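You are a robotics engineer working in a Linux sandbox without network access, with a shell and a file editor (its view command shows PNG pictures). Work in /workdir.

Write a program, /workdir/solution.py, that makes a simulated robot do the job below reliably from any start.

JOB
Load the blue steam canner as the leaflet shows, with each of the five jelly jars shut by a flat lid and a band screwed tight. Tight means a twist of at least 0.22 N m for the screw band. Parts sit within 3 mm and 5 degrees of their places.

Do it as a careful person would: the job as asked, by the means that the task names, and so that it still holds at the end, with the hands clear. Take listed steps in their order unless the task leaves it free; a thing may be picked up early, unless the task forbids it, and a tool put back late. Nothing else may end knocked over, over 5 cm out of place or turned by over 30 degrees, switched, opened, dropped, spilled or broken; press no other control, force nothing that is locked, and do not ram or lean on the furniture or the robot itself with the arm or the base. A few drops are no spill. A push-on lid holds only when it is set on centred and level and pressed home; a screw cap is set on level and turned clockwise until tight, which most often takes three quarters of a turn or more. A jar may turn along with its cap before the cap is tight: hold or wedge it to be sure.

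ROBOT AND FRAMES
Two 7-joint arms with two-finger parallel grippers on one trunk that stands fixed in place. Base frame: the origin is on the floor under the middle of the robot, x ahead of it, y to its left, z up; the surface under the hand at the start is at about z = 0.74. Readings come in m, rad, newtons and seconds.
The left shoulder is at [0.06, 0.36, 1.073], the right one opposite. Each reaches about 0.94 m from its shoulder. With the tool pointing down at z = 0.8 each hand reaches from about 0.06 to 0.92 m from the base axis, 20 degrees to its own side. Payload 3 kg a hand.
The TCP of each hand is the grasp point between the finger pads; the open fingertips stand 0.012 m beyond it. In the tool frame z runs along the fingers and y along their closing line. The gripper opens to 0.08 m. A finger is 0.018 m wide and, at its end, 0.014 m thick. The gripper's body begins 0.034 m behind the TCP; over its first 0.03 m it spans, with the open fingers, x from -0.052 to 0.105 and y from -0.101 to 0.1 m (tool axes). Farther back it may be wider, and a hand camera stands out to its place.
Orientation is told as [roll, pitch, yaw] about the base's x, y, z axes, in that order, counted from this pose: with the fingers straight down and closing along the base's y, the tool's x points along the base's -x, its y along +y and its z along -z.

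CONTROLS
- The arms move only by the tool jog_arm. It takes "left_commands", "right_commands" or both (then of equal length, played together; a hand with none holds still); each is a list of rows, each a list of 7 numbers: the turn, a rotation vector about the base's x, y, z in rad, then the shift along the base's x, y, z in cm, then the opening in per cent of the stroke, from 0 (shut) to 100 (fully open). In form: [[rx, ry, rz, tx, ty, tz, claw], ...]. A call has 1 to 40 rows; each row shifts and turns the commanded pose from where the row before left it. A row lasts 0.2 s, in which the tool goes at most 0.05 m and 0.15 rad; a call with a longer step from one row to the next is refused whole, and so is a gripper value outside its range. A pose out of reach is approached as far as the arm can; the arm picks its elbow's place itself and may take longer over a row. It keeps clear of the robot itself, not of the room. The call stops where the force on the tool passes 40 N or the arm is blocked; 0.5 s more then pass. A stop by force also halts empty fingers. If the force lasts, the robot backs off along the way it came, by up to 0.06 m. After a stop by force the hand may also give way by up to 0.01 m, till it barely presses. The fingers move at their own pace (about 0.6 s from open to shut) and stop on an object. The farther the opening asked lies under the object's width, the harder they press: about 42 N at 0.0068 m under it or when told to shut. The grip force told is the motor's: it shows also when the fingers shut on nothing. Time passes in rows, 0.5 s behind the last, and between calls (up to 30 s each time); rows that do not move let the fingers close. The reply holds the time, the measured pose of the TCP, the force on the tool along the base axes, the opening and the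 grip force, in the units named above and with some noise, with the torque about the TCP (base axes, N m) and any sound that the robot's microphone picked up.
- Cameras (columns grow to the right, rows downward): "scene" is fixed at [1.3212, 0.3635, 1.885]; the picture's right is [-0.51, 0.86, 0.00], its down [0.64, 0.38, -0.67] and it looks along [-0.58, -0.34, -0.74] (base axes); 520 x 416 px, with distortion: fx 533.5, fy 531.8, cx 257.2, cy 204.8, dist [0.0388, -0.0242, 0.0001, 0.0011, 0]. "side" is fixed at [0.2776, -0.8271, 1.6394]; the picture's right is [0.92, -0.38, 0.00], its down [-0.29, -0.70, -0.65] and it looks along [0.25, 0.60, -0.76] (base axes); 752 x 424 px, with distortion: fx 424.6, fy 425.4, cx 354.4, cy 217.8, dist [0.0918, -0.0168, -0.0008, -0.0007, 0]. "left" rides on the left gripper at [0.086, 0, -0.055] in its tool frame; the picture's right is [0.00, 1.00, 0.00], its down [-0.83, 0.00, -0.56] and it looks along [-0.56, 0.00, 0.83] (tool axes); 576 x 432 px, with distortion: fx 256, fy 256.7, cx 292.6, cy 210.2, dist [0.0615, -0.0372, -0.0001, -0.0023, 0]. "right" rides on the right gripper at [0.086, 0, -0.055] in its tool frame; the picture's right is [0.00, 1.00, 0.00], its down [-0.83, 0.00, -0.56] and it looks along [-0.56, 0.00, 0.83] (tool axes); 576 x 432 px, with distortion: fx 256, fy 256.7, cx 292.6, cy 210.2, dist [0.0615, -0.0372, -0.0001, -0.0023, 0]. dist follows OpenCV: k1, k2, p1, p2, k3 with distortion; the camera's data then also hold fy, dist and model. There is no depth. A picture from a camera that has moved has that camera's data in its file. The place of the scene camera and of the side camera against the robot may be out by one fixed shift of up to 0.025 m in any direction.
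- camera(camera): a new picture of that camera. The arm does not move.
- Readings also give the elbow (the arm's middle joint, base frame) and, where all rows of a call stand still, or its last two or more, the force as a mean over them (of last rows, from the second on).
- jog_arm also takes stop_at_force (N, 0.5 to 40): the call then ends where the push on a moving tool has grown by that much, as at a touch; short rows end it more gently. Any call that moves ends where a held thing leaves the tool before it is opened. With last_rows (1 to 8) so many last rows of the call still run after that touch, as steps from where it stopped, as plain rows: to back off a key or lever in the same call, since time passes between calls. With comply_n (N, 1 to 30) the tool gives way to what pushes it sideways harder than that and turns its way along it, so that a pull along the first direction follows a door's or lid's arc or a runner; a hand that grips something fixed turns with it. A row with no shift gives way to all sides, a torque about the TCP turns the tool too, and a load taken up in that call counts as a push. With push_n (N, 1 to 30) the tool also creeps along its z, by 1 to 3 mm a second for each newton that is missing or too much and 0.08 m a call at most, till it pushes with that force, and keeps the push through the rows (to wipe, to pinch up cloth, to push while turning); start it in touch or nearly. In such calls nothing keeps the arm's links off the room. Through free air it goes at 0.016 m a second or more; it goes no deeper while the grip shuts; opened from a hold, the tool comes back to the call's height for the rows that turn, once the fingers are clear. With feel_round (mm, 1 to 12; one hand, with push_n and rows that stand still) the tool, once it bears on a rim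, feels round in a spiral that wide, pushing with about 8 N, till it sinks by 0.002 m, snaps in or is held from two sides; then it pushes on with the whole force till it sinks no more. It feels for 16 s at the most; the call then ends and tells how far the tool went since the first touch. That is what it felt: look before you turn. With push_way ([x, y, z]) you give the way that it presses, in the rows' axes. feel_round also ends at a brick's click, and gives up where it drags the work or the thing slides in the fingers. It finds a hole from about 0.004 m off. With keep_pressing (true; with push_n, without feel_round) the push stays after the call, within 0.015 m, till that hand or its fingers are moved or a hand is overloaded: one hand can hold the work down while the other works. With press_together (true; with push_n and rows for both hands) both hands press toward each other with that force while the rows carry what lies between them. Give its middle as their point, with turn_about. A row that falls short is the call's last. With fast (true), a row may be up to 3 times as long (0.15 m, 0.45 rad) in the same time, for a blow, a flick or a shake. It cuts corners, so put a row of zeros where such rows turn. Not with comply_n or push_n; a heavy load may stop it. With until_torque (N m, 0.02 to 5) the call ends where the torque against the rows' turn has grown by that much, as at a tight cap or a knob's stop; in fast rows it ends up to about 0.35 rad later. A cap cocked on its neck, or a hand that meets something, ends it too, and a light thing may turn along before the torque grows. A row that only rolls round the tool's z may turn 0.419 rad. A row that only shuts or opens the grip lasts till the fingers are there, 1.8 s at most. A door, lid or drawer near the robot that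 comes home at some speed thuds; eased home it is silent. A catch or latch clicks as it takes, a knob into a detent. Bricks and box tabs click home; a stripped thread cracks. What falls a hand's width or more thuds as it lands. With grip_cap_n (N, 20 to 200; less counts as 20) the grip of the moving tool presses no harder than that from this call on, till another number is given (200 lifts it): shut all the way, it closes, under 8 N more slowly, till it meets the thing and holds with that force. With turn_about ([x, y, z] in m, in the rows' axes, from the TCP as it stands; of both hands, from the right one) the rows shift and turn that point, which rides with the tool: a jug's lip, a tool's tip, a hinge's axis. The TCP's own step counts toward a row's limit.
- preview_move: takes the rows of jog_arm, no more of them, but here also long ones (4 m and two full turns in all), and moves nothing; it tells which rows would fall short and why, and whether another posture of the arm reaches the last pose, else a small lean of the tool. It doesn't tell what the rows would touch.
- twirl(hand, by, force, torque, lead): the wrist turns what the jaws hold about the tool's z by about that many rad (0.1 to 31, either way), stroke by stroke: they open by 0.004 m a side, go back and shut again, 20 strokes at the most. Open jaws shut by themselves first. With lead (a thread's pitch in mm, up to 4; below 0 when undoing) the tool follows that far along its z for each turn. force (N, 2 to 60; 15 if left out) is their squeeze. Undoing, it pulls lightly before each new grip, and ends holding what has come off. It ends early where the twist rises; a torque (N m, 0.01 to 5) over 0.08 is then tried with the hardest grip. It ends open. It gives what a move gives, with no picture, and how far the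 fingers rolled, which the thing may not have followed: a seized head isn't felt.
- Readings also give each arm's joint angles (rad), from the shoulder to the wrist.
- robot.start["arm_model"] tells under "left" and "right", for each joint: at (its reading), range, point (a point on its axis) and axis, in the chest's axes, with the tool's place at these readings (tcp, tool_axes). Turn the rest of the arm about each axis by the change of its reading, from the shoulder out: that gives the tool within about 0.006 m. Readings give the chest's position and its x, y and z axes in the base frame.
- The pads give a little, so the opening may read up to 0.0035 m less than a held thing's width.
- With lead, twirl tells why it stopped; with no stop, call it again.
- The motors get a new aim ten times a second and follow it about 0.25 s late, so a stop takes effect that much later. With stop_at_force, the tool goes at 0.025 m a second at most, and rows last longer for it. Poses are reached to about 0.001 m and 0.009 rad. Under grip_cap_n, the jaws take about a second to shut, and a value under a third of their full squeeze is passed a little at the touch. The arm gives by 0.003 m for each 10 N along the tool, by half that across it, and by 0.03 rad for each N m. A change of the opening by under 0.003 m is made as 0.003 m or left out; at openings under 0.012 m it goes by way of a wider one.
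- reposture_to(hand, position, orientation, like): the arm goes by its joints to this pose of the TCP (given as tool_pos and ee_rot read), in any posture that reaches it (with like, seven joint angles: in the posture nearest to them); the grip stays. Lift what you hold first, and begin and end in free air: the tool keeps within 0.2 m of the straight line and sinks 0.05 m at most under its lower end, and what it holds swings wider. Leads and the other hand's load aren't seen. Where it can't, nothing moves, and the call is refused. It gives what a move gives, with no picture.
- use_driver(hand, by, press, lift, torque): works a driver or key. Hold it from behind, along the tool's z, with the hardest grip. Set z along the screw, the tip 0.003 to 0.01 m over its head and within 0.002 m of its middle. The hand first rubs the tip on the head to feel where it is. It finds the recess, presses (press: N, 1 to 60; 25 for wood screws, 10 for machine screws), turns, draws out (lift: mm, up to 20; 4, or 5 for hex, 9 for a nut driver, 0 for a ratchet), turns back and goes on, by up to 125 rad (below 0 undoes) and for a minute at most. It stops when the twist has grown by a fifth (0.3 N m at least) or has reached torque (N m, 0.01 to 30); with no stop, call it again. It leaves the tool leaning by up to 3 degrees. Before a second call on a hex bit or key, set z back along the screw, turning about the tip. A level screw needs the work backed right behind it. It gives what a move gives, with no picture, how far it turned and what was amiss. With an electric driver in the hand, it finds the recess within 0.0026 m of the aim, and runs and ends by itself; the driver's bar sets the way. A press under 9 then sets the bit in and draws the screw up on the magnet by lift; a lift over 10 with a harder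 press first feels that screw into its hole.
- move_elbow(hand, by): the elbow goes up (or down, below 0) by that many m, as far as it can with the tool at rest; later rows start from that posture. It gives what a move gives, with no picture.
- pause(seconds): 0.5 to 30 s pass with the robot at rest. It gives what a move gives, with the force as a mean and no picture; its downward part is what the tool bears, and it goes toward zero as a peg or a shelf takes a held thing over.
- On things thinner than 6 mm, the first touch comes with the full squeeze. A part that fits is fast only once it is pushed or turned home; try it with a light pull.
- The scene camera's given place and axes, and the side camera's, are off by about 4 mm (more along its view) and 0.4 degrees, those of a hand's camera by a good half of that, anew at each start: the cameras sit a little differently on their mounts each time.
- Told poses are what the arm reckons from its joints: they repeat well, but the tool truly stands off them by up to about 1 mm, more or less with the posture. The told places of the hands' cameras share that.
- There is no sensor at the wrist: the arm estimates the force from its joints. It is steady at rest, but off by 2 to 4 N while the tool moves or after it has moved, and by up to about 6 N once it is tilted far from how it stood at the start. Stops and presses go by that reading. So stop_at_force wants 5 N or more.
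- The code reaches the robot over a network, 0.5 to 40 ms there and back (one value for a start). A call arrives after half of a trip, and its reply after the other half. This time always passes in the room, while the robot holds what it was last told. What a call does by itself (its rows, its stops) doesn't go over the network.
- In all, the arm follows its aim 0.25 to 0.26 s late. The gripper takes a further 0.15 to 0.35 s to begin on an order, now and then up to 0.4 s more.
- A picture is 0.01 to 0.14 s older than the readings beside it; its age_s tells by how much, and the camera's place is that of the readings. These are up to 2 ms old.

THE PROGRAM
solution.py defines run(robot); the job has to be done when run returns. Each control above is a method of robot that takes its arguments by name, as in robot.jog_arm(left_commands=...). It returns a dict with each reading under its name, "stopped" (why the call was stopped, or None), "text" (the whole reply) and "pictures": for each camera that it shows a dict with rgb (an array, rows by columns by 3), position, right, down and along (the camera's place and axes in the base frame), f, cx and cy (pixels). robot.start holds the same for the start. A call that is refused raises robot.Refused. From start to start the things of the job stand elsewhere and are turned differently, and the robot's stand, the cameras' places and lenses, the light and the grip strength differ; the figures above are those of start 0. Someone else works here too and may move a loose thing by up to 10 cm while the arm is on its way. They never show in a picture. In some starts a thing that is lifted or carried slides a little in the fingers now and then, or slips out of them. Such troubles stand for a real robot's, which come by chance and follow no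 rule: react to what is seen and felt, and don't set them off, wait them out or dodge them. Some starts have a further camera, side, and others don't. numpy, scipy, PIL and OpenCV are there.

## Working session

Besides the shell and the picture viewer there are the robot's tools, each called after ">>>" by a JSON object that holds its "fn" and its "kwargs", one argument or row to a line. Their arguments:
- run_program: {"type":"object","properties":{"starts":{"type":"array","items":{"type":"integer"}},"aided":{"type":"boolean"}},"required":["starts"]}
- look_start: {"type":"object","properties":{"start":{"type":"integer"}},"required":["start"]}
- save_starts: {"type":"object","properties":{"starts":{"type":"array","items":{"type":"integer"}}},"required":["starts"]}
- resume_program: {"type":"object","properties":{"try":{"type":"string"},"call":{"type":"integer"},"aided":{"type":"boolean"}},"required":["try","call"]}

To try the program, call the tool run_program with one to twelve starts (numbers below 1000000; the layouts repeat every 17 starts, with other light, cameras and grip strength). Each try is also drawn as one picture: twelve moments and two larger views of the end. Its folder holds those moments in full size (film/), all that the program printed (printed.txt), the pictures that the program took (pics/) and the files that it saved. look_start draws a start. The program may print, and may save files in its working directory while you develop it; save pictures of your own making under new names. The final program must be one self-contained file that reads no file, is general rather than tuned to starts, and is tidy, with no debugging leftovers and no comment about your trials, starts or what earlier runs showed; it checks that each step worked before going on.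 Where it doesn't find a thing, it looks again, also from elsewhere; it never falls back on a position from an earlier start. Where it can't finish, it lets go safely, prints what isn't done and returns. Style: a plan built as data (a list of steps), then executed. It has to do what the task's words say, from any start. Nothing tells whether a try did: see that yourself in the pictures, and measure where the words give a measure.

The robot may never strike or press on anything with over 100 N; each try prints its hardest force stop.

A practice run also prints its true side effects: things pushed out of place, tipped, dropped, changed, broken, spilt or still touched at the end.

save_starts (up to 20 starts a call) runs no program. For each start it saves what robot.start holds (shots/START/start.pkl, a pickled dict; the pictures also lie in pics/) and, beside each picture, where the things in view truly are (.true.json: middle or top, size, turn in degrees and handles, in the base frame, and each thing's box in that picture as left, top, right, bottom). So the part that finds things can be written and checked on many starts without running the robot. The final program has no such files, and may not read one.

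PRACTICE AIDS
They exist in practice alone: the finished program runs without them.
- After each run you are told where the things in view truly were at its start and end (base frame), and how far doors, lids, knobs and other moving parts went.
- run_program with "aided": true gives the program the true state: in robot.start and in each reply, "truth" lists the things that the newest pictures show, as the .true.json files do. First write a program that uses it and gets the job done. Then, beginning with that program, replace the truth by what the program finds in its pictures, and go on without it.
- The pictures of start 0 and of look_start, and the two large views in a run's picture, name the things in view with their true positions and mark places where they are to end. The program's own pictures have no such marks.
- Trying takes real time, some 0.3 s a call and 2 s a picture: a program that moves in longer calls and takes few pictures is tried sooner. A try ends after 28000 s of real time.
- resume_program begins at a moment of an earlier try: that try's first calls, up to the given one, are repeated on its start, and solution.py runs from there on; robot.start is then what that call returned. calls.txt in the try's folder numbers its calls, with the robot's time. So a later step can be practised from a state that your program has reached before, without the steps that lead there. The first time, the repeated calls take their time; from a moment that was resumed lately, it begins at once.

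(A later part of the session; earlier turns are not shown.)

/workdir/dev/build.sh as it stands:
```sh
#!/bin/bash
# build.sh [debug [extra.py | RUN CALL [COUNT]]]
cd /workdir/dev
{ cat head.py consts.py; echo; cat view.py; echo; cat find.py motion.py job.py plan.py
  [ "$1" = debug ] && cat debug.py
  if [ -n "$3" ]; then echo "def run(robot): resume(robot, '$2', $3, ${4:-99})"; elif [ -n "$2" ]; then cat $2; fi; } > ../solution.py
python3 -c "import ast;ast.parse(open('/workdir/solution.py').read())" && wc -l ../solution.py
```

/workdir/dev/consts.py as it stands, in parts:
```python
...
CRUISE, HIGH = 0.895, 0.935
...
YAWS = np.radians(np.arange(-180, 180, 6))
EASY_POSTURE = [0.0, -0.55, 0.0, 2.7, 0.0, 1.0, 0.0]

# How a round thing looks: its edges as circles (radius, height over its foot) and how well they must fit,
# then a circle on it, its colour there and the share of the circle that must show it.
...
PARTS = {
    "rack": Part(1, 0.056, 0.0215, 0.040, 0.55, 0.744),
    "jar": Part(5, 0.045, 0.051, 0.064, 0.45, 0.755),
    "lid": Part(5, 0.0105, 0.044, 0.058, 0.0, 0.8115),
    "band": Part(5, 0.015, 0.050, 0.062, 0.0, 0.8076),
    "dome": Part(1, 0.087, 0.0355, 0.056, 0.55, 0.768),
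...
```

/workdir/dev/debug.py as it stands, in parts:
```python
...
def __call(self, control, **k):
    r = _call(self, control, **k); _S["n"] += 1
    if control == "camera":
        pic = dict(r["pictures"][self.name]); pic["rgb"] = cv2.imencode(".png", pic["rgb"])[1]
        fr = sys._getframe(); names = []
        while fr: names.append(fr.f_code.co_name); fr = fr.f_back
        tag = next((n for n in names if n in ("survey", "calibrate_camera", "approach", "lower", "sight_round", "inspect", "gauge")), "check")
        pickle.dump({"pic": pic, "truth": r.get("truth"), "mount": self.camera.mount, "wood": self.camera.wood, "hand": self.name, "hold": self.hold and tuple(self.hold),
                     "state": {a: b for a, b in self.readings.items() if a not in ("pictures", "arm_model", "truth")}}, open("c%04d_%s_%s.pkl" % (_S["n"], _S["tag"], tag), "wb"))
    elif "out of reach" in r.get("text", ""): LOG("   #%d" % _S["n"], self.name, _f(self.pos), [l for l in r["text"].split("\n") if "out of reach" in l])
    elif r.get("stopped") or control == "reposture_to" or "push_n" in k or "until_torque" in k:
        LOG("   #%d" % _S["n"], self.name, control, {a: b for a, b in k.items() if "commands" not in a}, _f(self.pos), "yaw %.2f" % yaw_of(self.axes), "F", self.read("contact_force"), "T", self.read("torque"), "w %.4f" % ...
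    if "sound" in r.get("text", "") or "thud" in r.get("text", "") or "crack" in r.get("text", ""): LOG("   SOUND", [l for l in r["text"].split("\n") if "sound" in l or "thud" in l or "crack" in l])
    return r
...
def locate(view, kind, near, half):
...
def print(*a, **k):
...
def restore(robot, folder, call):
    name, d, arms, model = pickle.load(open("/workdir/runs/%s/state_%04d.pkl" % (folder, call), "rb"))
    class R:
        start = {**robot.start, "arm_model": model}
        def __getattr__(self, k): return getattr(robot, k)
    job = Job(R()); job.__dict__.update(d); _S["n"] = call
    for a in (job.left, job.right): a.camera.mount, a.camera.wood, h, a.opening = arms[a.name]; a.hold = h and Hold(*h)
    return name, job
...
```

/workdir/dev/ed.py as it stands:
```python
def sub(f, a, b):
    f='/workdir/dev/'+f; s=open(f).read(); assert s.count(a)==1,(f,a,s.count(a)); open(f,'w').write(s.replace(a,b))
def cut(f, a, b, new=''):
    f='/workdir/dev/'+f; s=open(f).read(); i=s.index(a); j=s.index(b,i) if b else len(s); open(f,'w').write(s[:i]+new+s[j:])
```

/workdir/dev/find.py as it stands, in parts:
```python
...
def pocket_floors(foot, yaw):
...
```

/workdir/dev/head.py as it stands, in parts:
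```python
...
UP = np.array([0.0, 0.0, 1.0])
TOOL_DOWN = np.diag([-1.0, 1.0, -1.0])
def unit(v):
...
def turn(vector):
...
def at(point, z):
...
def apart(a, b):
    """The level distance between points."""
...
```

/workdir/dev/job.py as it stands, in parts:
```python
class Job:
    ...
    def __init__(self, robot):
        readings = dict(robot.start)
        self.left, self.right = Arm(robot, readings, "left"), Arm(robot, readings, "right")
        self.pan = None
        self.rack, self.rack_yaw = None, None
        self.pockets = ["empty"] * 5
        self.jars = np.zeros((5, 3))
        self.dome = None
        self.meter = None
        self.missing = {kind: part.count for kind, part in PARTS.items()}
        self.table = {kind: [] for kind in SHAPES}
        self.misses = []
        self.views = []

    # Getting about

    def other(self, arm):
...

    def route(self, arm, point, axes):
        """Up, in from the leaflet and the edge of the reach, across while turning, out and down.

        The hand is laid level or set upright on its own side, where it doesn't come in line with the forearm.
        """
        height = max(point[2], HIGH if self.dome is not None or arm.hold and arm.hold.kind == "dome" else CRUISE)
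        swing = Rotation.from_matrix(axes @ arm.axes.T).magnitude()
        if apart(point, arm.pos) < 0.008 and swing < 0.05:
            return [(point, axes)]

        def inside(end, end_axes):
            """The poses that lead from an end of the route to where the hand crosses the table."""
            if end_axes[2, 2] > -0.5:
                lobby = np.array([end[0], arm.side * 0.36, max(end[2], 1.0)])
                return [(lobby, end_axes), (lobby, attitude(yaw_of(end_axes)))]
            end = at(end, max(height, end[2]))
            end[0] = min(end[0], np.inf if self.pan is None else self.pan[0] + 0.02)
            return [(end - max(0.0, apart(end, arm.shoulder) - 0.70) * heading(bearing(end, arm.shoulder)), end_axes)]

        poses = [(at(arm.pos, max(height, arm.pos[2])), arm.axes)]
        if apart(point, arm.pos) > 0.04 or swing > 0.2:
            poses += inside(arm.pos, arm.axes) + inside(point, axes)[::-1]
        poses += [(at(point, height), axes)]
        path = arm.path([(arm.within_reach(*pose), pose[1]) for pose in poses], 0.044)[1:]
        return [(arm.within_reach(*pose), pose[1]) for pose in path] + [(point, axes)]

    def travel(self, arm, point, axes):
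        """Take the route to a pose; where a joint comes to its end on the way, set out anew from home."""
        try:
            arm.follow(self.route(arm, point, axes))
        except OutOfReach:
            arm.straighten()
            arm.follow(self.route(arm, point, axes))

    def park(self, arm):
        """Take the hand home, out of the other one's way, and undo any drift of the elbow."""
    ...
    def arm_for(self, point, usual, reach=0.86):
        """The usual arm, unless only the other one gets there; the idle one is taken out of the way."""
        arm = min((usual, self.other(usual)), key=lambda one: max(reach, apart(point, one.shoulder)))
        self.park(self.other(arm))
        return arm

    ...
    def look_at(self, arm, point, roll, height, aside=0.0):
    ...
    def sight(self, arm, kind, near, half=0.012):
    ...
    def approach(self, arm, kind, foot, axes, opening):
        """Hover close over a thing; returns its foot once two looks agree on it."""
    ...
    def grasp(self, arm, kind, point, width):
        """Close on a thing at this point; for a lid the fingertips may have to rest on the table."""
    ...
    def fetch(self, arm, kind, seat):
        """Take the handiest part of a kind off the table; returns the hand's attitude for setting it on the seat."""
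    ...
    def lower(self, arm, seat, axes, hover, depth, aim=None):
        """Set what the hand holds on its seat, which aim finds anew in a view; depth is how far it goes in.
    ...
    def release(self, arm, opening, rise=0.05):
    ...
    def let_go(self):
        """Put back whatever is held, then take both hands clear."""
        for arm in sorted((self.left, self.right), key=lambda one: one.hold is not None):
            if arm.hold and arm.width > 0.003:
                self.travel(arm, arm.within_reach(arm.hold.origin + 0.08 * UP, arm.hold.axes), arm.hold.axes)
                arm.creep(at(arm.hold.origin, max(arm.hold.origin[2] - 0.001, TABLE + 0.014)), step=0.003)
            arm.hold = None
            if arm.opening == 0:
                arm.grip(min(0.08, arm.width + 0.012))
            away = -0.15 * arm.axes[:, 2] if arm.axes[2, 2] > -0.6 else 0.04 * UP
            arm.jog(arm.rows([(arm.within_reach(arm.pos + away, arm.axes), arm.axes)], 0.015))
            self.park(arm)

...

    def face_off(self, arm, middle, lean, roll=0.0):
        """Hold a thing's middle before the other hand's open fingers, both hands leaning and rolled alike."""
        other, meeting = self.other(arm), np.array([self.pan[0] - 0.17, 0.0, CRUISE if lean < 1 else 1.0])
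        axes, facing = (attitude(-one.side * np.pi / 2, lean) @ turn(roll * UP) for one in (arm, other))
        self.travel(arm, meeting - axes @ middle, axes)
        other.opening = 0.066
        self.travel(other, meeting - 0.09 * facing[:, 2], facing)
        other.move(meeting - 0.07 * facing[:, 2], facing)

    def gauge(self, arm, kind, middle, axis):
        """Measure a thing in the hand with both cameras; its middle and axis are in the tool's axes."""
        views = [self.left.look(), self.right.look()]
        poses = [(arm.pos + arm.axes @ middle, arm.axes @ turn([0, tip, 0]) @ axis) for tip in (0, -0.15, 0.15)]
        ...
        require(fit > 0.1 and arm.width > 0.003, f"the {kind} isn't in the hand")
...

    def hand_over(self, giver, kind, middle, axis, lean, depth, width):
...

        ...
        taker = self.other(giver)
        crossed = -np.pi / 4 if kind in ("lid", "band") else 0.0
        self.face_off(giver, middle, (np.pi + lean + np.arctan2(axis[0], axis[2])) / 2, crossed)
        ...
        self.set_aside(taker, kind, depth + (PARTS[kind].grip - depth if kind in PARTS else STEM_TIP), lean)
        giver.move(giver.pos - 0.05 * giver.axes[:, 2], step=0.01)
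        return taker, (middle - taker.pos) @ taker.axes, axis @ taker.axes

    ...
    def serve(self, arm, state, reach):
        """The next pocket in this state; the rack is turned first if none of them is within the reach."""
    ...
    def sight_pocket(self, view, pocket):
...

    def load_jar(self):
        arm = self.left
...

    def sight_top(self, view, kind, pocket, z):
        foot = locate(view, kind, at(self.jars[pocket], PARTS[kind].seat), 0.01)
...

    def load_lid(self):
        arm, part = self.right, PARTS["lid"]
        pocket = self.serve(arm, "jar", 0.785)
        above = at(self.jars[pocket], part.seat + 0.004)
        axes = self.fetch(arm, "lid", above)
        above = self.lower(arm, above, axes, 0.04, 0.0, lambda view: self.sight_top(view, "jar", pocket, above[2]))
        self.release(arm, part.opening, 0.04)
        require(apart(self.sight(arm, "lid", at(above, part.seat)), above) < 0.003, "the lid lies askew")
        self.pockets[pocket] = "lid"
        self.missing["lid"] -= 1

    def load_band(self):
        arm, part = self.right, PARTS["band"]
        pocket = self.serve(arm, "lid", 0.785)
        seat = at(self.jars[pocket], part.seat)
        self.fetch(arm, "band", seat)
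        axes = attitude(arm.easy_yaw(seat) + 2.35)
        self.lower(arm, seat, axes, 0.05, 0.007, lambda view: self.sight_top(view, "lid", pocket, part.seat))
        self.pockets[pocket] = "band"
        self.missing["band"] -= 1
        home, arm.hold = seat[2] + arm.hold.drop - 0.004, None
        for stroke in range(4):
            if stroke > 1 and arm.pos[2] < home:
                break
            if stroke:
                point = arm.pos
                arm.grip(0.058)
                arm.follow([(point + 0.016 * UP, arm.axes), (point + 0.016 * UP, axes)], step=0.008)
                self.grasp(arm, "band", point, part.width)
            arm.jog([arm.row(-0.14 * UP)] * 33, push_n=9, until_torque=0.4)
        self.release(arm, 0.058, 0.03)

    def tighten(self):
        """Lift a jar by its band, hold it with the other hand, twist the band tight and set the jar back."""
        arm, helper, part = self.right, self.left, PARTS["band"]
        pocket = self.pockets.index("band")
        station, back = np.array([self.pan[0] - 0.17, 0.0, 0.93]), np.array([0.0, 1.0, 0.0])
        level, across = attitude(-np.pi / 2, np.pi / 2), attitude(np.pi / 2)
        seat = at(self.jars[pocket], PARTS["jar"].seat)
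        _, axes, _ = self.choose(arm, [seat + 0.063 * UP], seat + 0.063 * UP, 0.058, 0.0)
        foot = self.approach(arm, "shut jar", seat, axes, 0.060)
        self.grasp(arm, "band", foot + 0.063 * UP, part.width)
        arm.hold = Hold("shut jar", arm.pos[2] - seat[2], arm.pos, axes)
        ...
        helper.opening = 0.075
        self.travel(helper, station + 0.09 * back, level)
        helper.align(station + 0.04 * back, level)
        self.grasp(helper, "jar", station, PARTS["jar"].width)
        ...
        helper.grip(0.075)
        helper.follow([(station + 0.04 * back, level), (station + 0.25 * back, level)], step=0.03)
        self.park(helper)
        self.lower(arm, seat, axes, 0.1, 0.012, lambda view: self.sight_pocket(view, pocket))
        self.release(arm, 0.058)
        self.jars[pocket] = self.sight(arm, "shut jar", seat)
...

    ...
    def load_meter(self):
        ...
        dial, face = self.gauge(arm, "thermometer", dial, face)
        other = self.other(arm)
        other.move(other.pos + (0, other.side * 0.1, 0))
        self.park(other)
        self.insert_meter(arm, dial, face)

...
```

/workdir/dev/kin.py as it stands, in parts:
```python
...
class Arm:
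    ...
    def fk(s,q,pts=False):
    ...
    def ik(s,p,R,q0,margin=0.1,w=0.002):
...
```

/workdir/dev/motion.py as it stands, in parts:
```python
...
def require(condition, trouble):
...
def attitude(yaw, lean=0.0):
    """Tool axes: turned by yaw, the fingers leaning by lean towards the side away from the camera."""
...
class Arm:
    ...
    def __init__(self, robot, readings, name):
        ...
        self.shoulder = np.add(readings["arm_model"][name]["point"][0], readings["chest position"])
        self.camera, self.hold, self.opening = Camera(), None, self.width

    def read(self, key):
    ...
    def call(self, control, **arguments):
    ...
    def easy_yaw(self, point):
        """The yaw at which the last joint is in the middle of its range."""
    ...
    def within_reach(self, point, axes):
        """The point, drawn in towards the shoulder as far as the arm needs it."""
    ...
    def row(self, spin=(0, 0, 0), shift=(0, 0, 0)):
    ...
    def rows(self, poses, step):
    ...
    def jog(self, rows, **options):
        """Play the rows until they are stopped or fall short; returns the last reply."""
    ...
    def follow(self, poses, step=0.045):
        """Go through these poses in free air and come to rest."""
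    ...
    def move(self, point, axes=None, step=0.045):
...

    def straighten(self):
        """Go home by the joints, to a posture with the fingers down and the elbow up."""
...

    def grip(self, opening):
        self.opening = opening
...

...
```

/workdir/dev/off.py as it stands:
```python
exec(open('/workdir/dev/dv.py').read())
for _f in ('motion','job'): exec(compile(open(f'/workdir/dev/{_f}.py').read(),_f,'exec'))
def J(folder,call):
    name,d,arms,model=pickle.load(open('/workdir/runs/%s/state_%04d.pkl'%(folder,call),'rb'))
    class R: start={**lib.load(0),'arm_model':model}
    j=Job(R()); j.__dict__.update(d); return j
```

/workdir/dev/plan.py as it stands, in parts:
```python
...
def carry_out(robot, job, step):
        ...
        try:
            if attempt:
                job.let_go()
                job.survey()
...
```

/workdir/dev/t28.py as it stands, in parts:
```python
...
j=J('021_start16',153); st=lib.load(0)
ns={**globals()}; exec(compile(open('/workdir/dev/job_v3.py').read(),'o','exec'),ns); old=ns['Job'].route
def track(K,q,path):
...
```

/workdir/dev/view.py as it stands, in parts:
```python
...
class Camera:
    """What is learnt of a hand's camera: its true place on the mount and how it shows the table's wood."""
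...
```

```bash
cd /workdir/dev; cp job.py job_v4.py; cp motion.py motion_v4.py; diff job_v3.py job.py; python3 - <<'E'
from ed import *
v3=open('job_v3.py').read()
old=v3[v3.index("    def route(self"):v3.index("    def travel(self")]
cut('job.py',"    def route(self","    def travel(self",old)
sub('job.py','''        try:
            arm.follow(self.route(arm, point, axes))
        except OutOfReach:''','''        if arm.lobby is not None:
            arm.straighten()
        try:
            arm.follow(self.route(arm, point, axes))
        except OutOfReach:''')
sub('motion.py',"self.camera, self.hold, self.opening = Camera(), None, self.width","self.camera, self.hold, self.lobby, self.opening = Camera(), None, None, self.width")
cut('motion.py',"    def straighten(self)","    def grip(self",'''    def reposture(self, point, axes, posture):
        orientation = Rotation.from_matrix(axes @ TOOL_DOWN).as_euler("xyz").tolist()
        reply = self.call("reposture_to", hand=self.name, position=point.tolist(), orientation=orientation, like=posture)
        require(not reply["stopped"], f"the {self.name} arm was {reply['stopped']}")

    def reach_in(self, point, axes):
        """From home, lay the hand over by the joints in a lobby on its own side, then come in to the point."""
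        lobby = np.array([point[0], self.side * 0.26, self.home[2]])
        self.reposture(lobby, axes, SIDEWAYS_POSTURE)
        self.lobby = lobby
        self.follow([(point - 0.02 * axes[:, 2], axes), (point, axes)])

    def straighten(self):
        """Draw back or up, then go home by the joints, to a posture with the fingers down and the elbow up."""
        if self.lobby is not None:
            lobby, self.lobby = self.lobby, None
            self.jog(self.rows([(self.pos - 0.05 * self.axes[:, 2], self.axes), (lobby, self.axes)], 0.025))
        elif self.pos[2] < 0.97:
            self.jog(self.rows([(self.within_reach(at(self.pos, 0.99), self.axes), self.axes)], 0.03))
        self.reposture(self.home, attitude(0), EASY_POSTURE)

''')
sub('consts.py',"EASY_POSTURE = [0.0, -0.55, 0.0, 2.7, 0.0, 1.0, 0.0]\n","EASY_POSTURE = [0.0, -0.55, 0.0, 2.7, 0.0, 1.0, 0.0]\nSIDEWAYS_POSTURE = [0.4, 0.3, -0.3, 2.3, 1.4, 1.6, -2.0]\n")
cut('job.py',"    def face_off(self","    def gauge(self",'''    def face_off(self, arm, middle, lean, roll=0.0):
        """Hold a thing's middle before the other hand's open fingers, both hands leaning alike and this one rolled."""
        other, meeting = self.other(arm), np.array([self.pan[0] - 0.17, 0.0, CRUISE if lean < 1 else 1.0])
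        axes, facing = (attitude(-one.side * np.pi / 2, lean) for one in (arm, other))
        axes, other.opening = axes @ turn(-arm.side * roll * UP), 0.066
        self.park(arm)
        arm.reach_in(meeting - axes @ middle, axes)
        other.reach_in(meeting - 0.07 * facing[:, 2], facing)

''')
sub('job.py','crossed = -np.pi / 4 if kind','crossed = np.pi / 2 if kind')
sub('job.py','''            away = -0.15 * arm.axes[:, 2] if arm.axes[2, 2] > -0.6 else 0.04 * UP
            arm.jog(arm.rows([(arm.within_reach(arm.pos + away, arm.axes), arm.axes)], 0.015))
''','''            if arm.lobby is None:
                arm.jog(arm.rows([(arm.within_reach(arm.pos + 0.04 * UP, arm.axes), arm.axes)], 0.015))
''')
sub('job.py','''        self.travel(helper, station + 0.09 * back, level)
''','''        self.park(helper)
        helper.reach_in(station + 0.07 * back, level)
''')
sub('job.py','''        helper.follow([(station + 0.04 * back, level), (station + 0.25 * back, level)], step=0.03)
''','')
sub('job.py','attitude(-np.pi / 2, np.pi / 2), attitude','attitude(-np.pi / 2, 1.56), attitude')
sub('job.py','''        other = self.other(arm)
        other.move(other.pos + (0, other.side * 0.1, 0))
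        self.park(other)
''','''        self.park(self.other(arm))
''')
sub('job.py','''        giver.move(giver.pos - 0.05 * giver.axes[:, 2], step=0.01)
''','''        giver.move(giver.pos - 0.05 * giver.axes[:, 2], step=0.01)
''')
E
sed -n '/def route/,/def travel/p' job.py
```

```text
26c26,29
<         """Up, in from the leaflet and the edge of the reach, across while turning, out and down."""
---
>         """Up, in from the leaflet and the edge of the reach, across while turning, out and down.
> 
>         The hand is laid level or set upright on its own side, where it doesn't come in line with the forearm.
>         """
32c35,39
<         def inside(end):
---
>         def inside(end, end_axes):
>             """The poses that lead from an end of the route to where the hand crosses the table."""
>             if end_axes[2, 2] > -0.5:
>                 lobby = np.array([end[0], arm.side * 0.36, max(end[2], 1.0)])
>                 return [(lobby, end_axes), (lobby, attitude(yaw_of(end_axes)))]
35c42
<             return end - max(0.0, apart(end, arm.shoulder) - 0.70) * heading(bearing(end, arm.shoulder))
---
>             return [(end - max(0.0, apart(end, arm.shoulder) - 0.70) * heading(bearing(end, arm.shoulder)), end_axes)]
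39c46
<             poses += [(inside(arm.pos), arm.axes), (inside(point), axes)]
---
>             poses += inside(arm.pos, arm.axes) + inside(point, axes)[::-1]
374c381
<         crossed = np.pi / 4 if kind in ("lid", "band") else 0.0
---
>         crossed = -np.pi / 4 if kind in ("lid", "band") else 0.0
    def route(self, arm, point, axes):
        """Up, in from the leaflet and the edge of the reach, across while turning, out and down."""
        height = max(point[2], HIGH if self.dome is not None or arm.hold and arm.hold.kind == "dome" else CRUISE)
        swing = Rotation.from_matrix(axes @ arm.axes.T).magnitude()
        if apart(point, arm.pos) < 0.008 and swing < 0.05:
            return [(point, axes)]

        def inside(end):
            end = at(end, max(height, end[2]))
            end[0] = min(end[0], np.inf if self.pan is None else self.pan[0] + 0.02)
            return end - max(0.0, apart(end, arm.shoulder) - 0.70) * heading(bearing(end, arm.shoulder))

        poses = [(at(arm.pos, max(height, arm.pos[2])), arm.axes)]
        if apart(point, arm.pos) > 0.04 or swing > 0.2:
            poses += [(inside(arm.pos), arm.axes), (inside(point), axes)]
        poses += [(at(point, height), axes)]
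        path = arm.path([(arm.within_reach(*pose), pose[1]) for pose in poses], 0.044)[1:]
        return [(arm.within_reach(*pose), pose[1]) for pose in path] + [(point, axes)]

    def travel(self, arm, point, axes):
```

```bash
cd /workdir/dev; sed -e "s/FOLDER/'021_start16'/; s/CALL/153/" xdrop.py > x4.py; ./build.sh debug x4.py
```

```text
1459 ../solution.py
```

>>> {"fn": "resume_program", "kwargs": {
  "try": "021_start16",
  "call": 153,
  "aided": true
}}

```text
start 16: the program ran to its end; ended at 1553 s after 594 calls; force stops 0; side effects: none; picture: runs/032_start16/film.png
truly, at the start (base frame, m): canner pan middle [0.583, -0.022, 0.759], turned -88.0 degrees; jar rack middle [0.653, -0.452, 0.771], turned 178.0 degrees; small jelly jar middle [0.539, 0.27, 0.769], turned 28.0 degrees; flat sealing lid middle [0.401, -0.131, 0.76], turned -89.0 degrees; small jelly jar middle [0.411, 0.297, 0.769], turned -147.0 degrees; flat sealing lid middle [0.402, -0.194, 0.76], turned -89.0 degrees; small jelly jar middle [0.407, 0.165, 0.769], turned -88.0 degrees; flat sealing lid middle [0.404, -0.257, 0.76], turned -89.0 degrees; small jelly jar middle [0.395, -0.022, 0.769], turned 62.0 degrees; flat sealing lid middle [0.405, -0.32, 0.76], turned -89.0 degrees; small jelly jar middle [0.639, 0.156, 0.769], turned -93.0 degrees; flat sealing lid middle [0.406, -0.383, 0.76], turned -89.0 degrees; glass canner dome middle [0.717, 0.355, 0.787], turned -15.0 degrees; dial thermometer middle [0.739, -0.298, 0.763], turned -176.0 degrees; screw band middle [0.495, -0.18, 0.746], turned -90.0 degrees; screw band middle [0.512, -0.248, 0.746], turned -90.0 degrees
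truly, at the end (base frame, m): canner pan middle [0.583, -0.022, 0.759], turned -88.0 degrees; jar rack middle [0.584, -0.021, 0.775], turned -140.0 degrees; small jelly jar middle [0.588, -0.082, 0.784], turned -13.0 degrees; flat sealing lid middle [0.616, 0.03, 0.813], turned -41.0 degrees; small jelly jar middle [0.643, -0.036, 0.784], turned -159.0 degrees; flat sealing lid middle [0.44, -0.129, 0.747], turned -166.0 degrees; small jelly jar middle [0.546, 0.024, 0.784], turned -64.0 degrees; flat sealing lid middle [0.642, -0.036, 0.813], turned -105.0 degrees; small jelly jar middle [0.53, -0.043, 0.784], turned 123.0 degrees; flat sealing lid middle [0.464, -0.13, 0.746], turned -71.0 degrees; small jelly jar middle [0.616, 0.03, 0.784], turned -142.0 degrees; flat sealing lid middle [0.546, 0.024, 0.813], turned -130.0 degrees; glass canner dome middle [0.717, 0.355, 0.787], turned -15.0 degrees; dial thermometer middle [0.739, -0.298, 0.763], turned -176.0 degrees; screw band middle [0.495, -0.18, 0.746], turned -90.0 degrees; screw band middle [0.512, -0.248, 0.746], turned -90.0 degrees
lid 1 on its jar: it found no way there; nothing moved
lid 2 on its jar: dropped
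solution.py:955: UserWarning: Gimbal lock detected. Setting third angle to zero since it is not possible to uniquely determine all angles.
  other.reach_in(meeting - 0.07 * facing[:, 2], facing)
lid 3 on its jar: it found no way there; nothing moved
lid 3 on its jar: the right hand has no room or reach there
lid 3 on its jar: the lid isn't where it was
lid 3 on its jar: the lid isn't where it was
lid 3 on its jar: the hand met something on its way to the lid
lid 3 on its jar: the hand met something on its way to the lid
lid 4 on its jar: the lid isn't where it was
lid 4 on its jar: it found no way there; nothing moved
lid 4 on its jar: the lid isn't where it was
lid 4 on its jar: the lid isn't where it was
lid 4 on its jar: the lid isn't properly between the fingers
lid 4 on its jar: the lid isn't where it was
lid 4 on its jar: the lid isn't where it was
lid 4 on its jar: the lid isn't where it was
```

```bash
cd /workdir/dev; ./lg 032_start16 153 330 200 | grep -v -e 'locate' -e slide | head -90
```

```text
 267.5 STEP #153 lid 1 on its jar
 267.5 #153 serve [right jar 0.7850] -> 3 
 273.7 #155 left reposture_to {'hand': 'left', 'position': [0.42, 0.42, 1.05], 'orientation': [0.0, 0.0, 0.0], 'like': [0.0, -0.55, 0.0, 2.7, 0.0, 1.0, 0.0]} [0.4195 0.42 1.05 ] yaw -0.00 F [-0.5 0.1 
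 273.7 #155 choose [right [[ 0.4 -0.134 0.7685]] [0.6159 0.0299 0.826 ] 0.0580 0.0000] -> [0 A(1.57,-0.00) A(2.41,-0.00)] 
 289.0 #165 grasp [right lid [ 0.4006 -0.1312 0.7685] 0.0440] -> at [ 0.4004 -0.1313 0.7685] w 0.0439 true [0.4, -0.131] z0.758 yaw -89 tilt 0
 295.6 PRINT #167 lid 1 on its jar: it found no way there; nothing moved 
 308.5 #171 right {f7} [ 0.4009 -0.1308 0.7683] yaw 1.57 F [ 0.2 -0.5 0.5] T [-0.09 0.17 0.16] w 0.0439 touch27
 338.4 #188 serve [right jar 0.7850] -> 3 
 347.6 #189 choose [right [[ 0.4016 -0.13 0.7685]] [0.6159 0.0299 0.826 ] 0.0580 0.0000] -> [0 A(1.57,-0.00) A(2.41,-0.00)] 
 363.1 #199 grasp [right lid [ 0.4004 -0.1311 0.7685] 0.0440] -> at [ 0.4004 -0.1312 0.7684] w 0.0439 true [0.4, -0.131] z0.758 yaw -89 tilt 0
 372.7 #206 lower lid -> [0.6156 0.0292 0.8155] at [0.6147 0.0294 0.8255] left -0.4 true [0.614, 0.03] z0.815 yaw -41 tilt 0
 376.3 STEP #210 lid 2 on its jar
 376.3 #210 serve [right jar 0.7850] -> 2 
 376.3 #210 choose [right [[ 0.4036 -0.194 0.7685]] [ 0.6432 -0.0355 0.826 ] 0.0580 0.0000] -> [0 A(1.57,-0.00) A(1.26,-0.00)] 
 390.5 #220 grasp [right lid [ 0.4019 -0.1942 0.7685] 0.0440] -> at [ 0.402 -0.1943 0.7682] w 0.0439 true [0.402, -0.194] z0.758 yaw -89 tilt 0
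 411.0 DROPPED lid [([0.439, -0.129, 0.747], 19), ([0.404, -0.257, 0.76], 0), ([0.405, -0.32, 0.76], 0), ([0.406, -0.383, 0.76], 0)]
 411.0 PRINT #229 lid 2 on its jar: dropped 
 438.3 #247 serve [right jar 0.7850] -> 2 
 448.0 #248 choose [right [[ 0.4036 -0.256 0.7685]] [ 0.6432 -0.0355 0.826 ] 0.0580 0.0000] -> [0 A(1.57,-0.00) A(1.26,-0.00)] 
 463.3 #258 grasp [right lid [ 0.4034 -0.2572 0.7685] 0.0440] -> at [ 0.4034 -0.2581 0.7678] w 0.0439 true [0.403, -0.258] z0.758 yaw -89 tilt 0
 472.9 #265 lower lid -> [ 0.6429 -0.036 0.8155] at [ 0.6427 -0.036 0.8254] left 0.1 true [0.643, -0.035] z0.815 yaw -107 tilt 1
 476.6 STEP #269 lid 3 on its jar
 476.6 #269 serve [right jar 0.7850] -> 4 
 476.6 #269 choose [right [[ 0.4056 -0.32 0.7685]] [0.5464 0.0241 0.826 ] 0.0580 0.0000] -> [0 A(1.88,-0.00) A(0.84,-0.00)] 
 491.2 #279 grasp [right lid [ 0.4046 -0.3205 0.7685] 0.0440] -> at [ 0.4045 -0.3202 0.7677] w 0.0439 true [0.404, -0.321] z0.758 yaw -89 tilt 0
 500.1 #282 right reposture_to {'hand': 'right', 'position': [0.42, -0.42, 1.05], 'orientation': [0.0, 0.0, 0.0], 'like': [0.0, -0.55, 0.0, 2.7, 0.0, 1.0, 0.0]} [ 0.42 -0.4198 1.05 ] yaw 0.00 F [0. 1.
 502.8 #283 right reposture_to {'hand': 'right', 'position': [0.41356249999999994, -0.26, 1.05], 'orientation': [1.5707963267948963, -2.220446049250313e-16, -2.220446049250313e-16], 'like': [0.4, 0.3,
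 509.0 #285 left reposture_to {'hand': 'left', 'position': [0.41356249999999994, 0.26, 1.05], 'orientation': [-1.5707963267948966, -1.5707963267948963, 0.0], 'like': [0.4, 0.3, -0.3, 2.3, 1.4, 1.6, -2
 516.5 #290 grasp [left lid [0.413 0.008 0.9998] 0.0440] -> at [0.4123 0.0081 1. ] w 0.0439 true [0.412, 0.0] z0.971 yaw 180 tilt 90
 517.6 #291 set_aside [left lid 0.0105 0.0000] -> [[0.4036 0.135 0.7505] A(-2.27,-0.00)]
 525.0 #294 right reposture_to {'hand': 'right', 'position': [0.42, -0.42, 1.05], 'orientation': [0.0, 0.0, 0.0], 'like': [0.0, -0.55, 0.0, 2.7, 0.0, 1.0, 0.0]} [ 0.4204 -0.4199 1.0505] yaw 0.00 F [ 1
 529.0 PRINT #296 lid 3 on its jar: it found no way there; nothing moved 
 554.0 #304 left reposture_to {'hand': 'left', 'position': [0.42, 0.42, 1.05], 'orientation': [0.0, 0.0, 0.0], 'like': [0.0, -0.55, 0.0, 2.7, 0.0, 1.0, 0.0]} [0.4199 0.4202 1.0497] yaw 0.00 F [ 0.3 -0
 576.7 #318 serve [right jar 0.7850] -> 4 
 603.0 #327 find_body lid 0.47 [ 0.4063 -0.3837 0.7605] tilt 0.8 true [0.406, -0.383, 0.76] tilt 0
 603.0 PRINT #327 lid 3 on its jar: the right hand has no room or reach there 
```

```bash
cd /workdir/dev; sed -n '166,171p;292,306p' ../runs/032_start16/calls.txt | cut -c1-260; sed -i "s/    r = _call(self, control, \*\*k); _S\[\"n\"\] += 1/    try: r = _call(self, control, **k); _S[\"n\"] += 1\n    except self.robot.Refused as e: LOG('   REFUSED', self.name, _f(self.pos), self.read('joint angles'), _f(np.array(k.get('position', 0.))), _f(np.array(k.get('orientation', 0.))), e); raise/" debug.py; sed -i 's/elif r.get("stopped") or control == "reposture_to" or/elif control == "reposture_to": LOG("   #%d" % _S["n"], self.name, "reposture", _f(self.pos.round(2)), self.read("joint angles").round(1), r["stopped"] or "")\n    elif r.get("stopped") or/'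 debug.py; grep -n -A4 "^def __call" debug.py | cut -c1-150;  ./lg 032_start16 318 600 170 | grep -v -e slide -e serve -e reposture | head -120
```

```text
166 290.3 s jog_arm
167 295.6 s jog_arm
168 296.8 s jog_arm
169 297.9 s jog_arm
170 302.2 s jog_arm
171 308.5 s jog_arm
292 519.8 s jog_arm
293 522.3 s jog_arm
294 525.0 s reposture_to
295 526.1 s jog_arm
296 529.0 s jog_arm
297 530.1 s jog_arm
298 531.2 s jog_arm
299 538.2 s jog_arm
300 544.3 s jog_arm
301 545.5 s jog_arm
302 546.6 s jog_arm
303 551.9 s jog_arm
304 554.0 s reposture_to
305 556.5 s jog_arm
306 556.5 s camera
28:def __call(self, control, **k):
29-    try: r = _call(self, control, **k); _S["n"] += 1
30-    except self.robot.Refused as e: LOG('   REFUSED', self.name, _f(self.pos), self.read('joint angles'), _f(np.array(k.get('position', 0.))), _f(n
31-    if control == "camera":
32-        pic = dict(r["pictures"][self.name]); pic["rgb"] = cv2.imencode(".png", pic["rgb"])[1]
 603.0 #327 find_body lid 0.47 [ 0.4063 -0.3837 0.7605] tilt 0.8 true [0.406, -0.383, 0.76] tilt 0
 603.0 PRINT #327 lid 3 on its jar: the right hand has no room or reach there 
 666.3 #354 find_body lid 0.28 [ 0.7358 -0.2982 0.747 ] tilt 4.9 true [0.642, -0.036, 0.813] tilt 0
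 666.3 PRINT #354 lid 3 on its jar: the lid isn't where it was 
 733.5 #382 find_body lid 0.29 [ 0.7383 -0.2987 0.7425] tilt 3.8 true [0.642, -0.036, 0.813] tilt 0
 733.5 PRINT #382 lid 3 on its jar: the lid isn't where it was 
 778.8 #402 choose [right [[ 0.4636 -0.132 0.7505]] [0.5464 0.0241 0.826 ] 0.0580 0.0000] -> [0 A(-0.10,-0.00) A(0.84,-0.00)] 
 782.5 #404 locate lid NONE near [ 0.4636 -0.132 0.74 ] true [0.463, -0.129] z0.739 yaw -71 tilt 169
 788.8 #406 locate lid NONE near [ 0.4636 -0.132 0.74 ] true [0.463, -0.129] z0.739 yaw -71 tilt 169
 793.0 #408 locate lid NONE near [ 0.4636 -0.132 0.74 ] true [0.463, -0.129] z0.739 yaw -71 tilt 169
 807.4 #416 find_body lid 0.33 [ 0.4396 -0.1295 0.7478] tilt 17.4 true [0.439, -0.129, 0.747] tilt 19
 807.4 #416 grip_across [right [ 0.4421 -0.1295 0.7559] [0.2994 0.001 0.9541] 0.0580 _] -> A(0.11,-0.05) 
 822.2 #421 right {f5} [ 0.4421 -0.1301 0.76 ] yaw 0.11 F [-1.9 -0.5 2. ] T [-0.06 -0.14 0.09] w 0.0605 touch6
 822.2 PRINT #421 lid 3 on its jar: the hand met something on its way to the lid 
 861.7 #440 choose [right [[ 0.4616 -0.132 0.7685]] [0.5464 0.0241 0.826 ] 0.0580 0.0000] -> [0 A(0.10,-0.00) A(0.84,-0.00)] 
 865.5 #442 locate lid NONE near [ 0.4616 -0.132 0.758 ] true [0.463, -0.129] z0.739 yaw -71 tilt 169
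 871.5 #444 locate lid NONE near [ 0.4616 -0.132 0.758 ] true [0.463, -0.129] z0.739 yaw -71 tilt 169
 875.7 #446 locate lid NONE near [ 0.4616 -0.132 0.758 ] true [0.463, -0.129] z0.739 yaw -71 tilt 169
 890.1 #454 find_body lid 0.34 [ 0.4396 -0.1295 0.748 ] tilt 17.9 true [0.439, -0.129, 0.747] tilt 19
 890.1 #454 grip_across [right [ 0.4422 -0.1296 0.7561] [ 0.3077 -0.0093 0.9514] 0.0580 _] -> A(0.07,-0.05) 
 906.2 #459 right {f5} [ 0.4414 -0.1297 0.7599] yaw 0.07 F [-0.4 -1. -0.1] T [-0.02 -0.01 0.16] w 0.0605 touch9
 906.2 PRINT #459 lid 3 on its jar: the hand met something on its way to the lid 
 945.8 #478 choose [right [[ 0.4076 -0.382 0.7685]] [0.5464 0.0241 0.826 ] 0.0580 0.0000] -> [0 A(1.57,-0.00) A(0.84,-0.00)] 
 950.3 #480 locate lid [ 0.4064 -0.3834] moved [-1.1 -1.4] fit 0.58 err [ 0.4 -0.4] z0.758 tilt 0
 952.0 #482 locate lid [ 0.4059 -0.3834] moved [-0.6 0.1] fit 0.59 err [-0.1 -0.4] z0.758 tilt 0
 960.9 #488 grasp [right lid [ 0.4059 -0.3834 0.7685] 0.0440] -> at [ 0.4057 -0.3825 0.7681] w 0.0439 true [0.406, -0.383] z0.758 yaw -89 tilt 0
 966.3 #491 locate jar [0.5459 0.0238] moved [-0.5 -0.3] fit 0.39 err [-0.1 -0.2] z0.755 tilt 0
 971.1 #495 lower lid -> [0.5459 0.0238 0.8155] at [0.5456 0.0245 0.8255] left -0.1 true [0.545, 0.024] z0.815 yaw -130 tilt 0
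 974.8 #499 locate lid [0.5456 0.0236] moved [-0.3 -0.2] fit 0.68 err [-0.4 -0.4] z0.811 tilt 0
 974.8 STEP #499 lid 4 on its jar
 998.7 #508 find_body lid 0.08 [0.7926 0.346 0.7638] tilt 24.7 true [0.616, 0.03, 0.813] tilt 0
 998.7 PRINT #508 lid 4 on its jar: the lid isn't where it was 
1063.6 #536 find_body lid 0.45 [ 0.4633 -0.1295 0.7444] tilt 171.4 true [0.463, -0.129, 0.746] tilt 169
1063.6 #536 grip_across [right [ 0.4646 -0.1294 0.7528] [-0.1492 -0.0159 -0.9887] 0.0580 _] -> A(-0.10,-0.10) 
1080.9 #541 right {f5} [ 0.4648 -0.1303 0.7533] yaw -0.10 F [-0.8 -1.6 -0.5] T [0.03 0.04 0.07] w 0.0601 touch14
1082.5 #542 grasp [right lid [ 0.4646 -0.1294 0.7528] 0.0440] -> at [ 0.4648 -0.1302 0.7534] w 0.0438 true [0.463, -0.13] z0.739 yaw -71 tilt 169
1090.3 PRINT #545 lid 4 on its jar: it found no way there; nothing moved 
1139.6 #567 choose [right [[ 0.4616 -0.134 0.7685]] [ 0.5885 -0.0817 0.826 ] 0.0580 0.0000] -> [0 A(0.00,-0.00) A(0.21,-0.00)] 
1143.4 #569 locate lid NONE near [ 0.4616 -0.134 0.758 ] true [0.464, -0.13] z0.739 yaw -71 tilt 170
1149.4 #571 locate lid NONE near [ 0.4616 -0.134 0.758 ] true [0.464, -0.13] z0.739 yaw -71 tilt 170
1153.6 #573 locate lid NONE near [ 0.4616 -0.134 0.758 ] true [0.464, -0.13] z0.739 yaw -71 tilt 170
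1168.0 #581 find_body lid 0.32 [ 0.4398 -0.1295 0.748 ] tilt 17.8 true [0.44, -0.129, 0.747] tilt 19
1168.0 PRINT #581 lid 4 on its jar: the lid isn't where it was 
1212.5 #600 choose [right [[ 0.7316 -0.296 0.7685]] [ 0.5885 -0.0817 0.826 ] 0.0580 0.0000] -> [0 A(0.00,-0.00) A(0.21,-0.00)] 
```

```bash
cd /workdir/dev; cat > t30.py <<'E'
exec(open('/workdir/dev/t28.py').read().split('for arm in (j.left')[0])
def line(K,a,b):
    P=np.array([K.fk(a+s*(b-a))[0] for s in np.linspace(0,1,21)]); d=unit(P[-1]-P[0]); off=np.linalg.norm(np.cross(P-P[0],d),axis=1).max()
    return 'off %.3f sink %.3f'%(off,min(P[0,2],P[-1,2])-P[:,2].min())
for arm in (j.left,j.right):
  K=kin.Arm(st,arm.name); qh,_=K.ik(arm.home,attitude(0),np.array(EASY_POSTURE))
  for lobby in ([.413,.26,1.05],[.413,.26,1.0],[.413,.26,.97],[.5,.26,1.0],[.63,.26,1.05],[.63,.26,1.0],[.5,.26,1.12]):
    out=''
    for lean,roll in ((1.57,-1.57*arm.side),(1.57,0),(1.3,0),(.785,0)):
        R=attitude(-arm.side*np.pi/2,lean)@turn(roll*UP); q0,e=K.ik(np.array(lobby)*[1,arm.side,1],R,np.array(SIDEWAYS_POSTURE)); out+=' | '+line(K,qh,q0)
    print(arm.name[0],lobby,out)
E
python3 t30.py
```

```text
l [0.413, 0.26, 1.05]  | off 0.063 sink 0.048 | off 0.063 sink 0.048 | off 0.042 sink 0.034 | off 0.012 sink 0.012
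l [0.413, 0.26, 1.0]  | off 0.058 sink 0.019 | off 0.058 sink 0.019 | off 0.037 sink 0.009 | off 0.008 sink 0.000
l [0.413, 0.26, 0.97]  | off 0.054 sink 0.003 | off 0.054 sink 0.003 | off 0.034 sink 0.000 | off 0.004 sink 0.000
l [0.5, 0.26, 1.0]  | off 0.064 sink 0.008 | off 0.063 sink 0.008 | off 0.041 sink 0.001 | off 0.007 sink 0.000
l [0.63, 0.26, 1.05]  | off 0.046 sink 0.021 | off 0.046 sink 0.021 | off 0.027 sink 0.013 | off 0.004 sink 0.000
l [0.63, 0.26, 1.0]  | off 0.045 sink 0.000 | off 0.044 sink 0.000 | off 0.027 sink 0.000 | off 0.007 sink 0.000
l [0.5, 0.26, 1.12]  | off 0.063 sink 0.019 | off 0.063 sink 0.019 | off 0.039 sink 0.007 | off 0.010 sink 0.000
r [0.413, 0.26, 1.05]  | off 0.063 sink 0.048 | off 0.063 sink 0.048 | off 0.042 sink 0.034 | off 0.012 sink 0.012
r [0.413, 0.26, 1.0]  | off 0.058 sink 0.019 | off 0.058 sink 0.019 | off 0.037 sink 0.009 | off 0.008 sink 0.000
r [0.413, 0.26, 0.97]  | off 0.054 sink 0.003 | off 0.054 sink 0.003 | off 0.034 sink 0.000 | off 0.004 sink 0.000
r [0.5, 0.26, 1.0]  | off 0.064 sink 0.008 | off 0.063 sink 0.008 | off 0.041 sink 0.001 | off 0.007 sink 0.000
r [0.63, 0.26, 1.05]  | off 0.046 sink 0.021 | off 0.046 sink 0.021 | off 0.027 sink 0.013 | off 0.004 sink 0.000
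r [0.63, 0.26, 1.0]  | off 0.045 sink 0.000 | off 0.044 sink 0.000 | off 0.027 sink 0.000 | off 0.007 sink 0.000
r [0.5, 0.26, 1.12]  | off 0.063 sink 0.019 | off 0.063 sink 0.019 | off 0.039 sink 0.007 | off 0.010 sink 0.000
```

```bash
cd /workdir/dev; python3 - <<'E'
from ed import *
sub('motion.py',"lobby = np.array([point[0], self.side * 0.26, self.home[2]])","lobby = np.array([max(point[0], 0.48), self.side * 0.26, 1.0])")
sub('job.py','''        self.misses = []
        self.views = []

''','''        self.misses = []
        self.views = []
        self.second_try = False

''')
cut('job.py','    def load_jar(self)','    def sight_top(self','''    def got_there(self, arm, kind, seat):
        """Whether a try that went wrong has left the part on its seat all the same."""
        if not self.second_try:
            return False
        self.park(self.other(arm))
        return any(locate(self.look_at(arm, seat, roll, CRUISE), kind, seat, 0.006) is not None for roll in (1, -1))

    def load_jar(self):
        arm = self.left
        pocket = self.serve(arm, "empty", 0.835)
        seat = pocket_floors(self.rack, self.rack_yaw)[pocket]
        if not self.got_there(arm, "jar", seat):
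            axes = self.fetch(arm, "jar", seat)
            seat = self.lower(arm, seat, axes, 0.1, 0.012, lambda view: self.sight_pocket(view, pocket))
            self.release(arm, PARTS["jar"].opening)
        self.jars[pocket] = self.sight(arm, "jar", seat)
        require(apart(self.jars[pocket], seat) < 0.004, "the jar isn't in its pocket")
        self.pockets[pocket] = "jar"
        self.missing["jar"] -= 1

''')
cut('job.py','    def load_lid(self)','    def tighten(self)','''    def load_lid(self):
        arm, part = self.right, PARTS["lid"]
        pocket = self.serve(arm, "jar", 0.785)
        above = at(self.jars[pocket], part.seat + 0.004)
        if not self.got_there(arm, "lid", at(above, part.seat)):
            axes = self.fetch(arm, "lid", above)
            above = self.lower(arm, above, axes, 0.04, 0.0, lambda view: self.sight_top(view, "jar", pocket, above[2]))
            self.release(arm, part.opening, 0.04)
        require(apart(self.sight(arm, "lid", at(above, part.seat)), above) < 0.003, "the lid lies askew")
        self.pockets[pocket] = "lid"
        self.missing["lid"] -= 1

    def load_band(self):
        """Set a band on a jar; the hand stays on it, with the wrist wound back for screwing."""
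        arm, part = self.right, PARTS["band"]
        pocket = self.serve(arm, "lid", 0.785)
        seat = at(self.jars[pocket], part.seat)
        if not self.got_there(arm, "band", seat):
            self.fetch(arm, "band", seat)
            axes = attitude(arm.easy_yaw(seat) + 2.35)
            self.lower(arm, seat, axes, 0.05, 0.007, lambda view: self.sight_top(view, "lid", pocket, part.seat))
        self.pockets[pocket] = "band"
        self.missing["band"] -= 1

    def screw_down(self, arm, pocket):
        """Turn a band down its jar's thread, as far as it goes while the jar is free to turn along."""
        part = PARTS["band"]
        seat = at(self.jars[pocket], part.seat)
        axes, drop = attitude(arm.easy_yaw(seat) + 2.35), arm.hold.drop if arm.hold else part.grip
        if not arm.hold:
            self.grasp(arm, "band", self.approach(arm, "band", seat, axes, 0.058) + drop * UP, part.width)
        arm.hold = None
        for stroke in range(4):
            if stroke > 1 and arm.pos[2] < seat[2] + drop - 0.004:
                break
            if stroke:
                point = arm.pos
                arm.grip(0.058)
                arm.follow([(point + 0.016 * UP, arm.axes), (point + 0.016 * UP, axes)], step=0.008)
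                self.grasp(arm, "band", point, part.width)
            arm.jog([arm.row(-0.14 * UP)] * 33, push_n=9, until_torque=0.4)
        self.release(arm, 0.058, 0.03)

''')
sub('job.py','''        seat = at(self.jars[pocket], PARTS["jar"].seat)
        _, axes, _ =''','''        seat = at(self.jars[pocket], PARTS["jar"].seat)
        self.park(helper)
        self.screw_down(arm, pocket)
        _, axes, _ =''')
sub('job.py','''        self.park(helper)
        helper.reach_in(''','''        helper.reach_in(''')
sub('plan.py','''            if attempt:
''','''            job.second_try = attempt > 0
            if attempt:
''')
sub('debug.py','job.__dict__.update(d);','job.__dict__.update(d); job.second_try = False;')
E
./build.sh debug
```

```text
1451 ../solution.py
```

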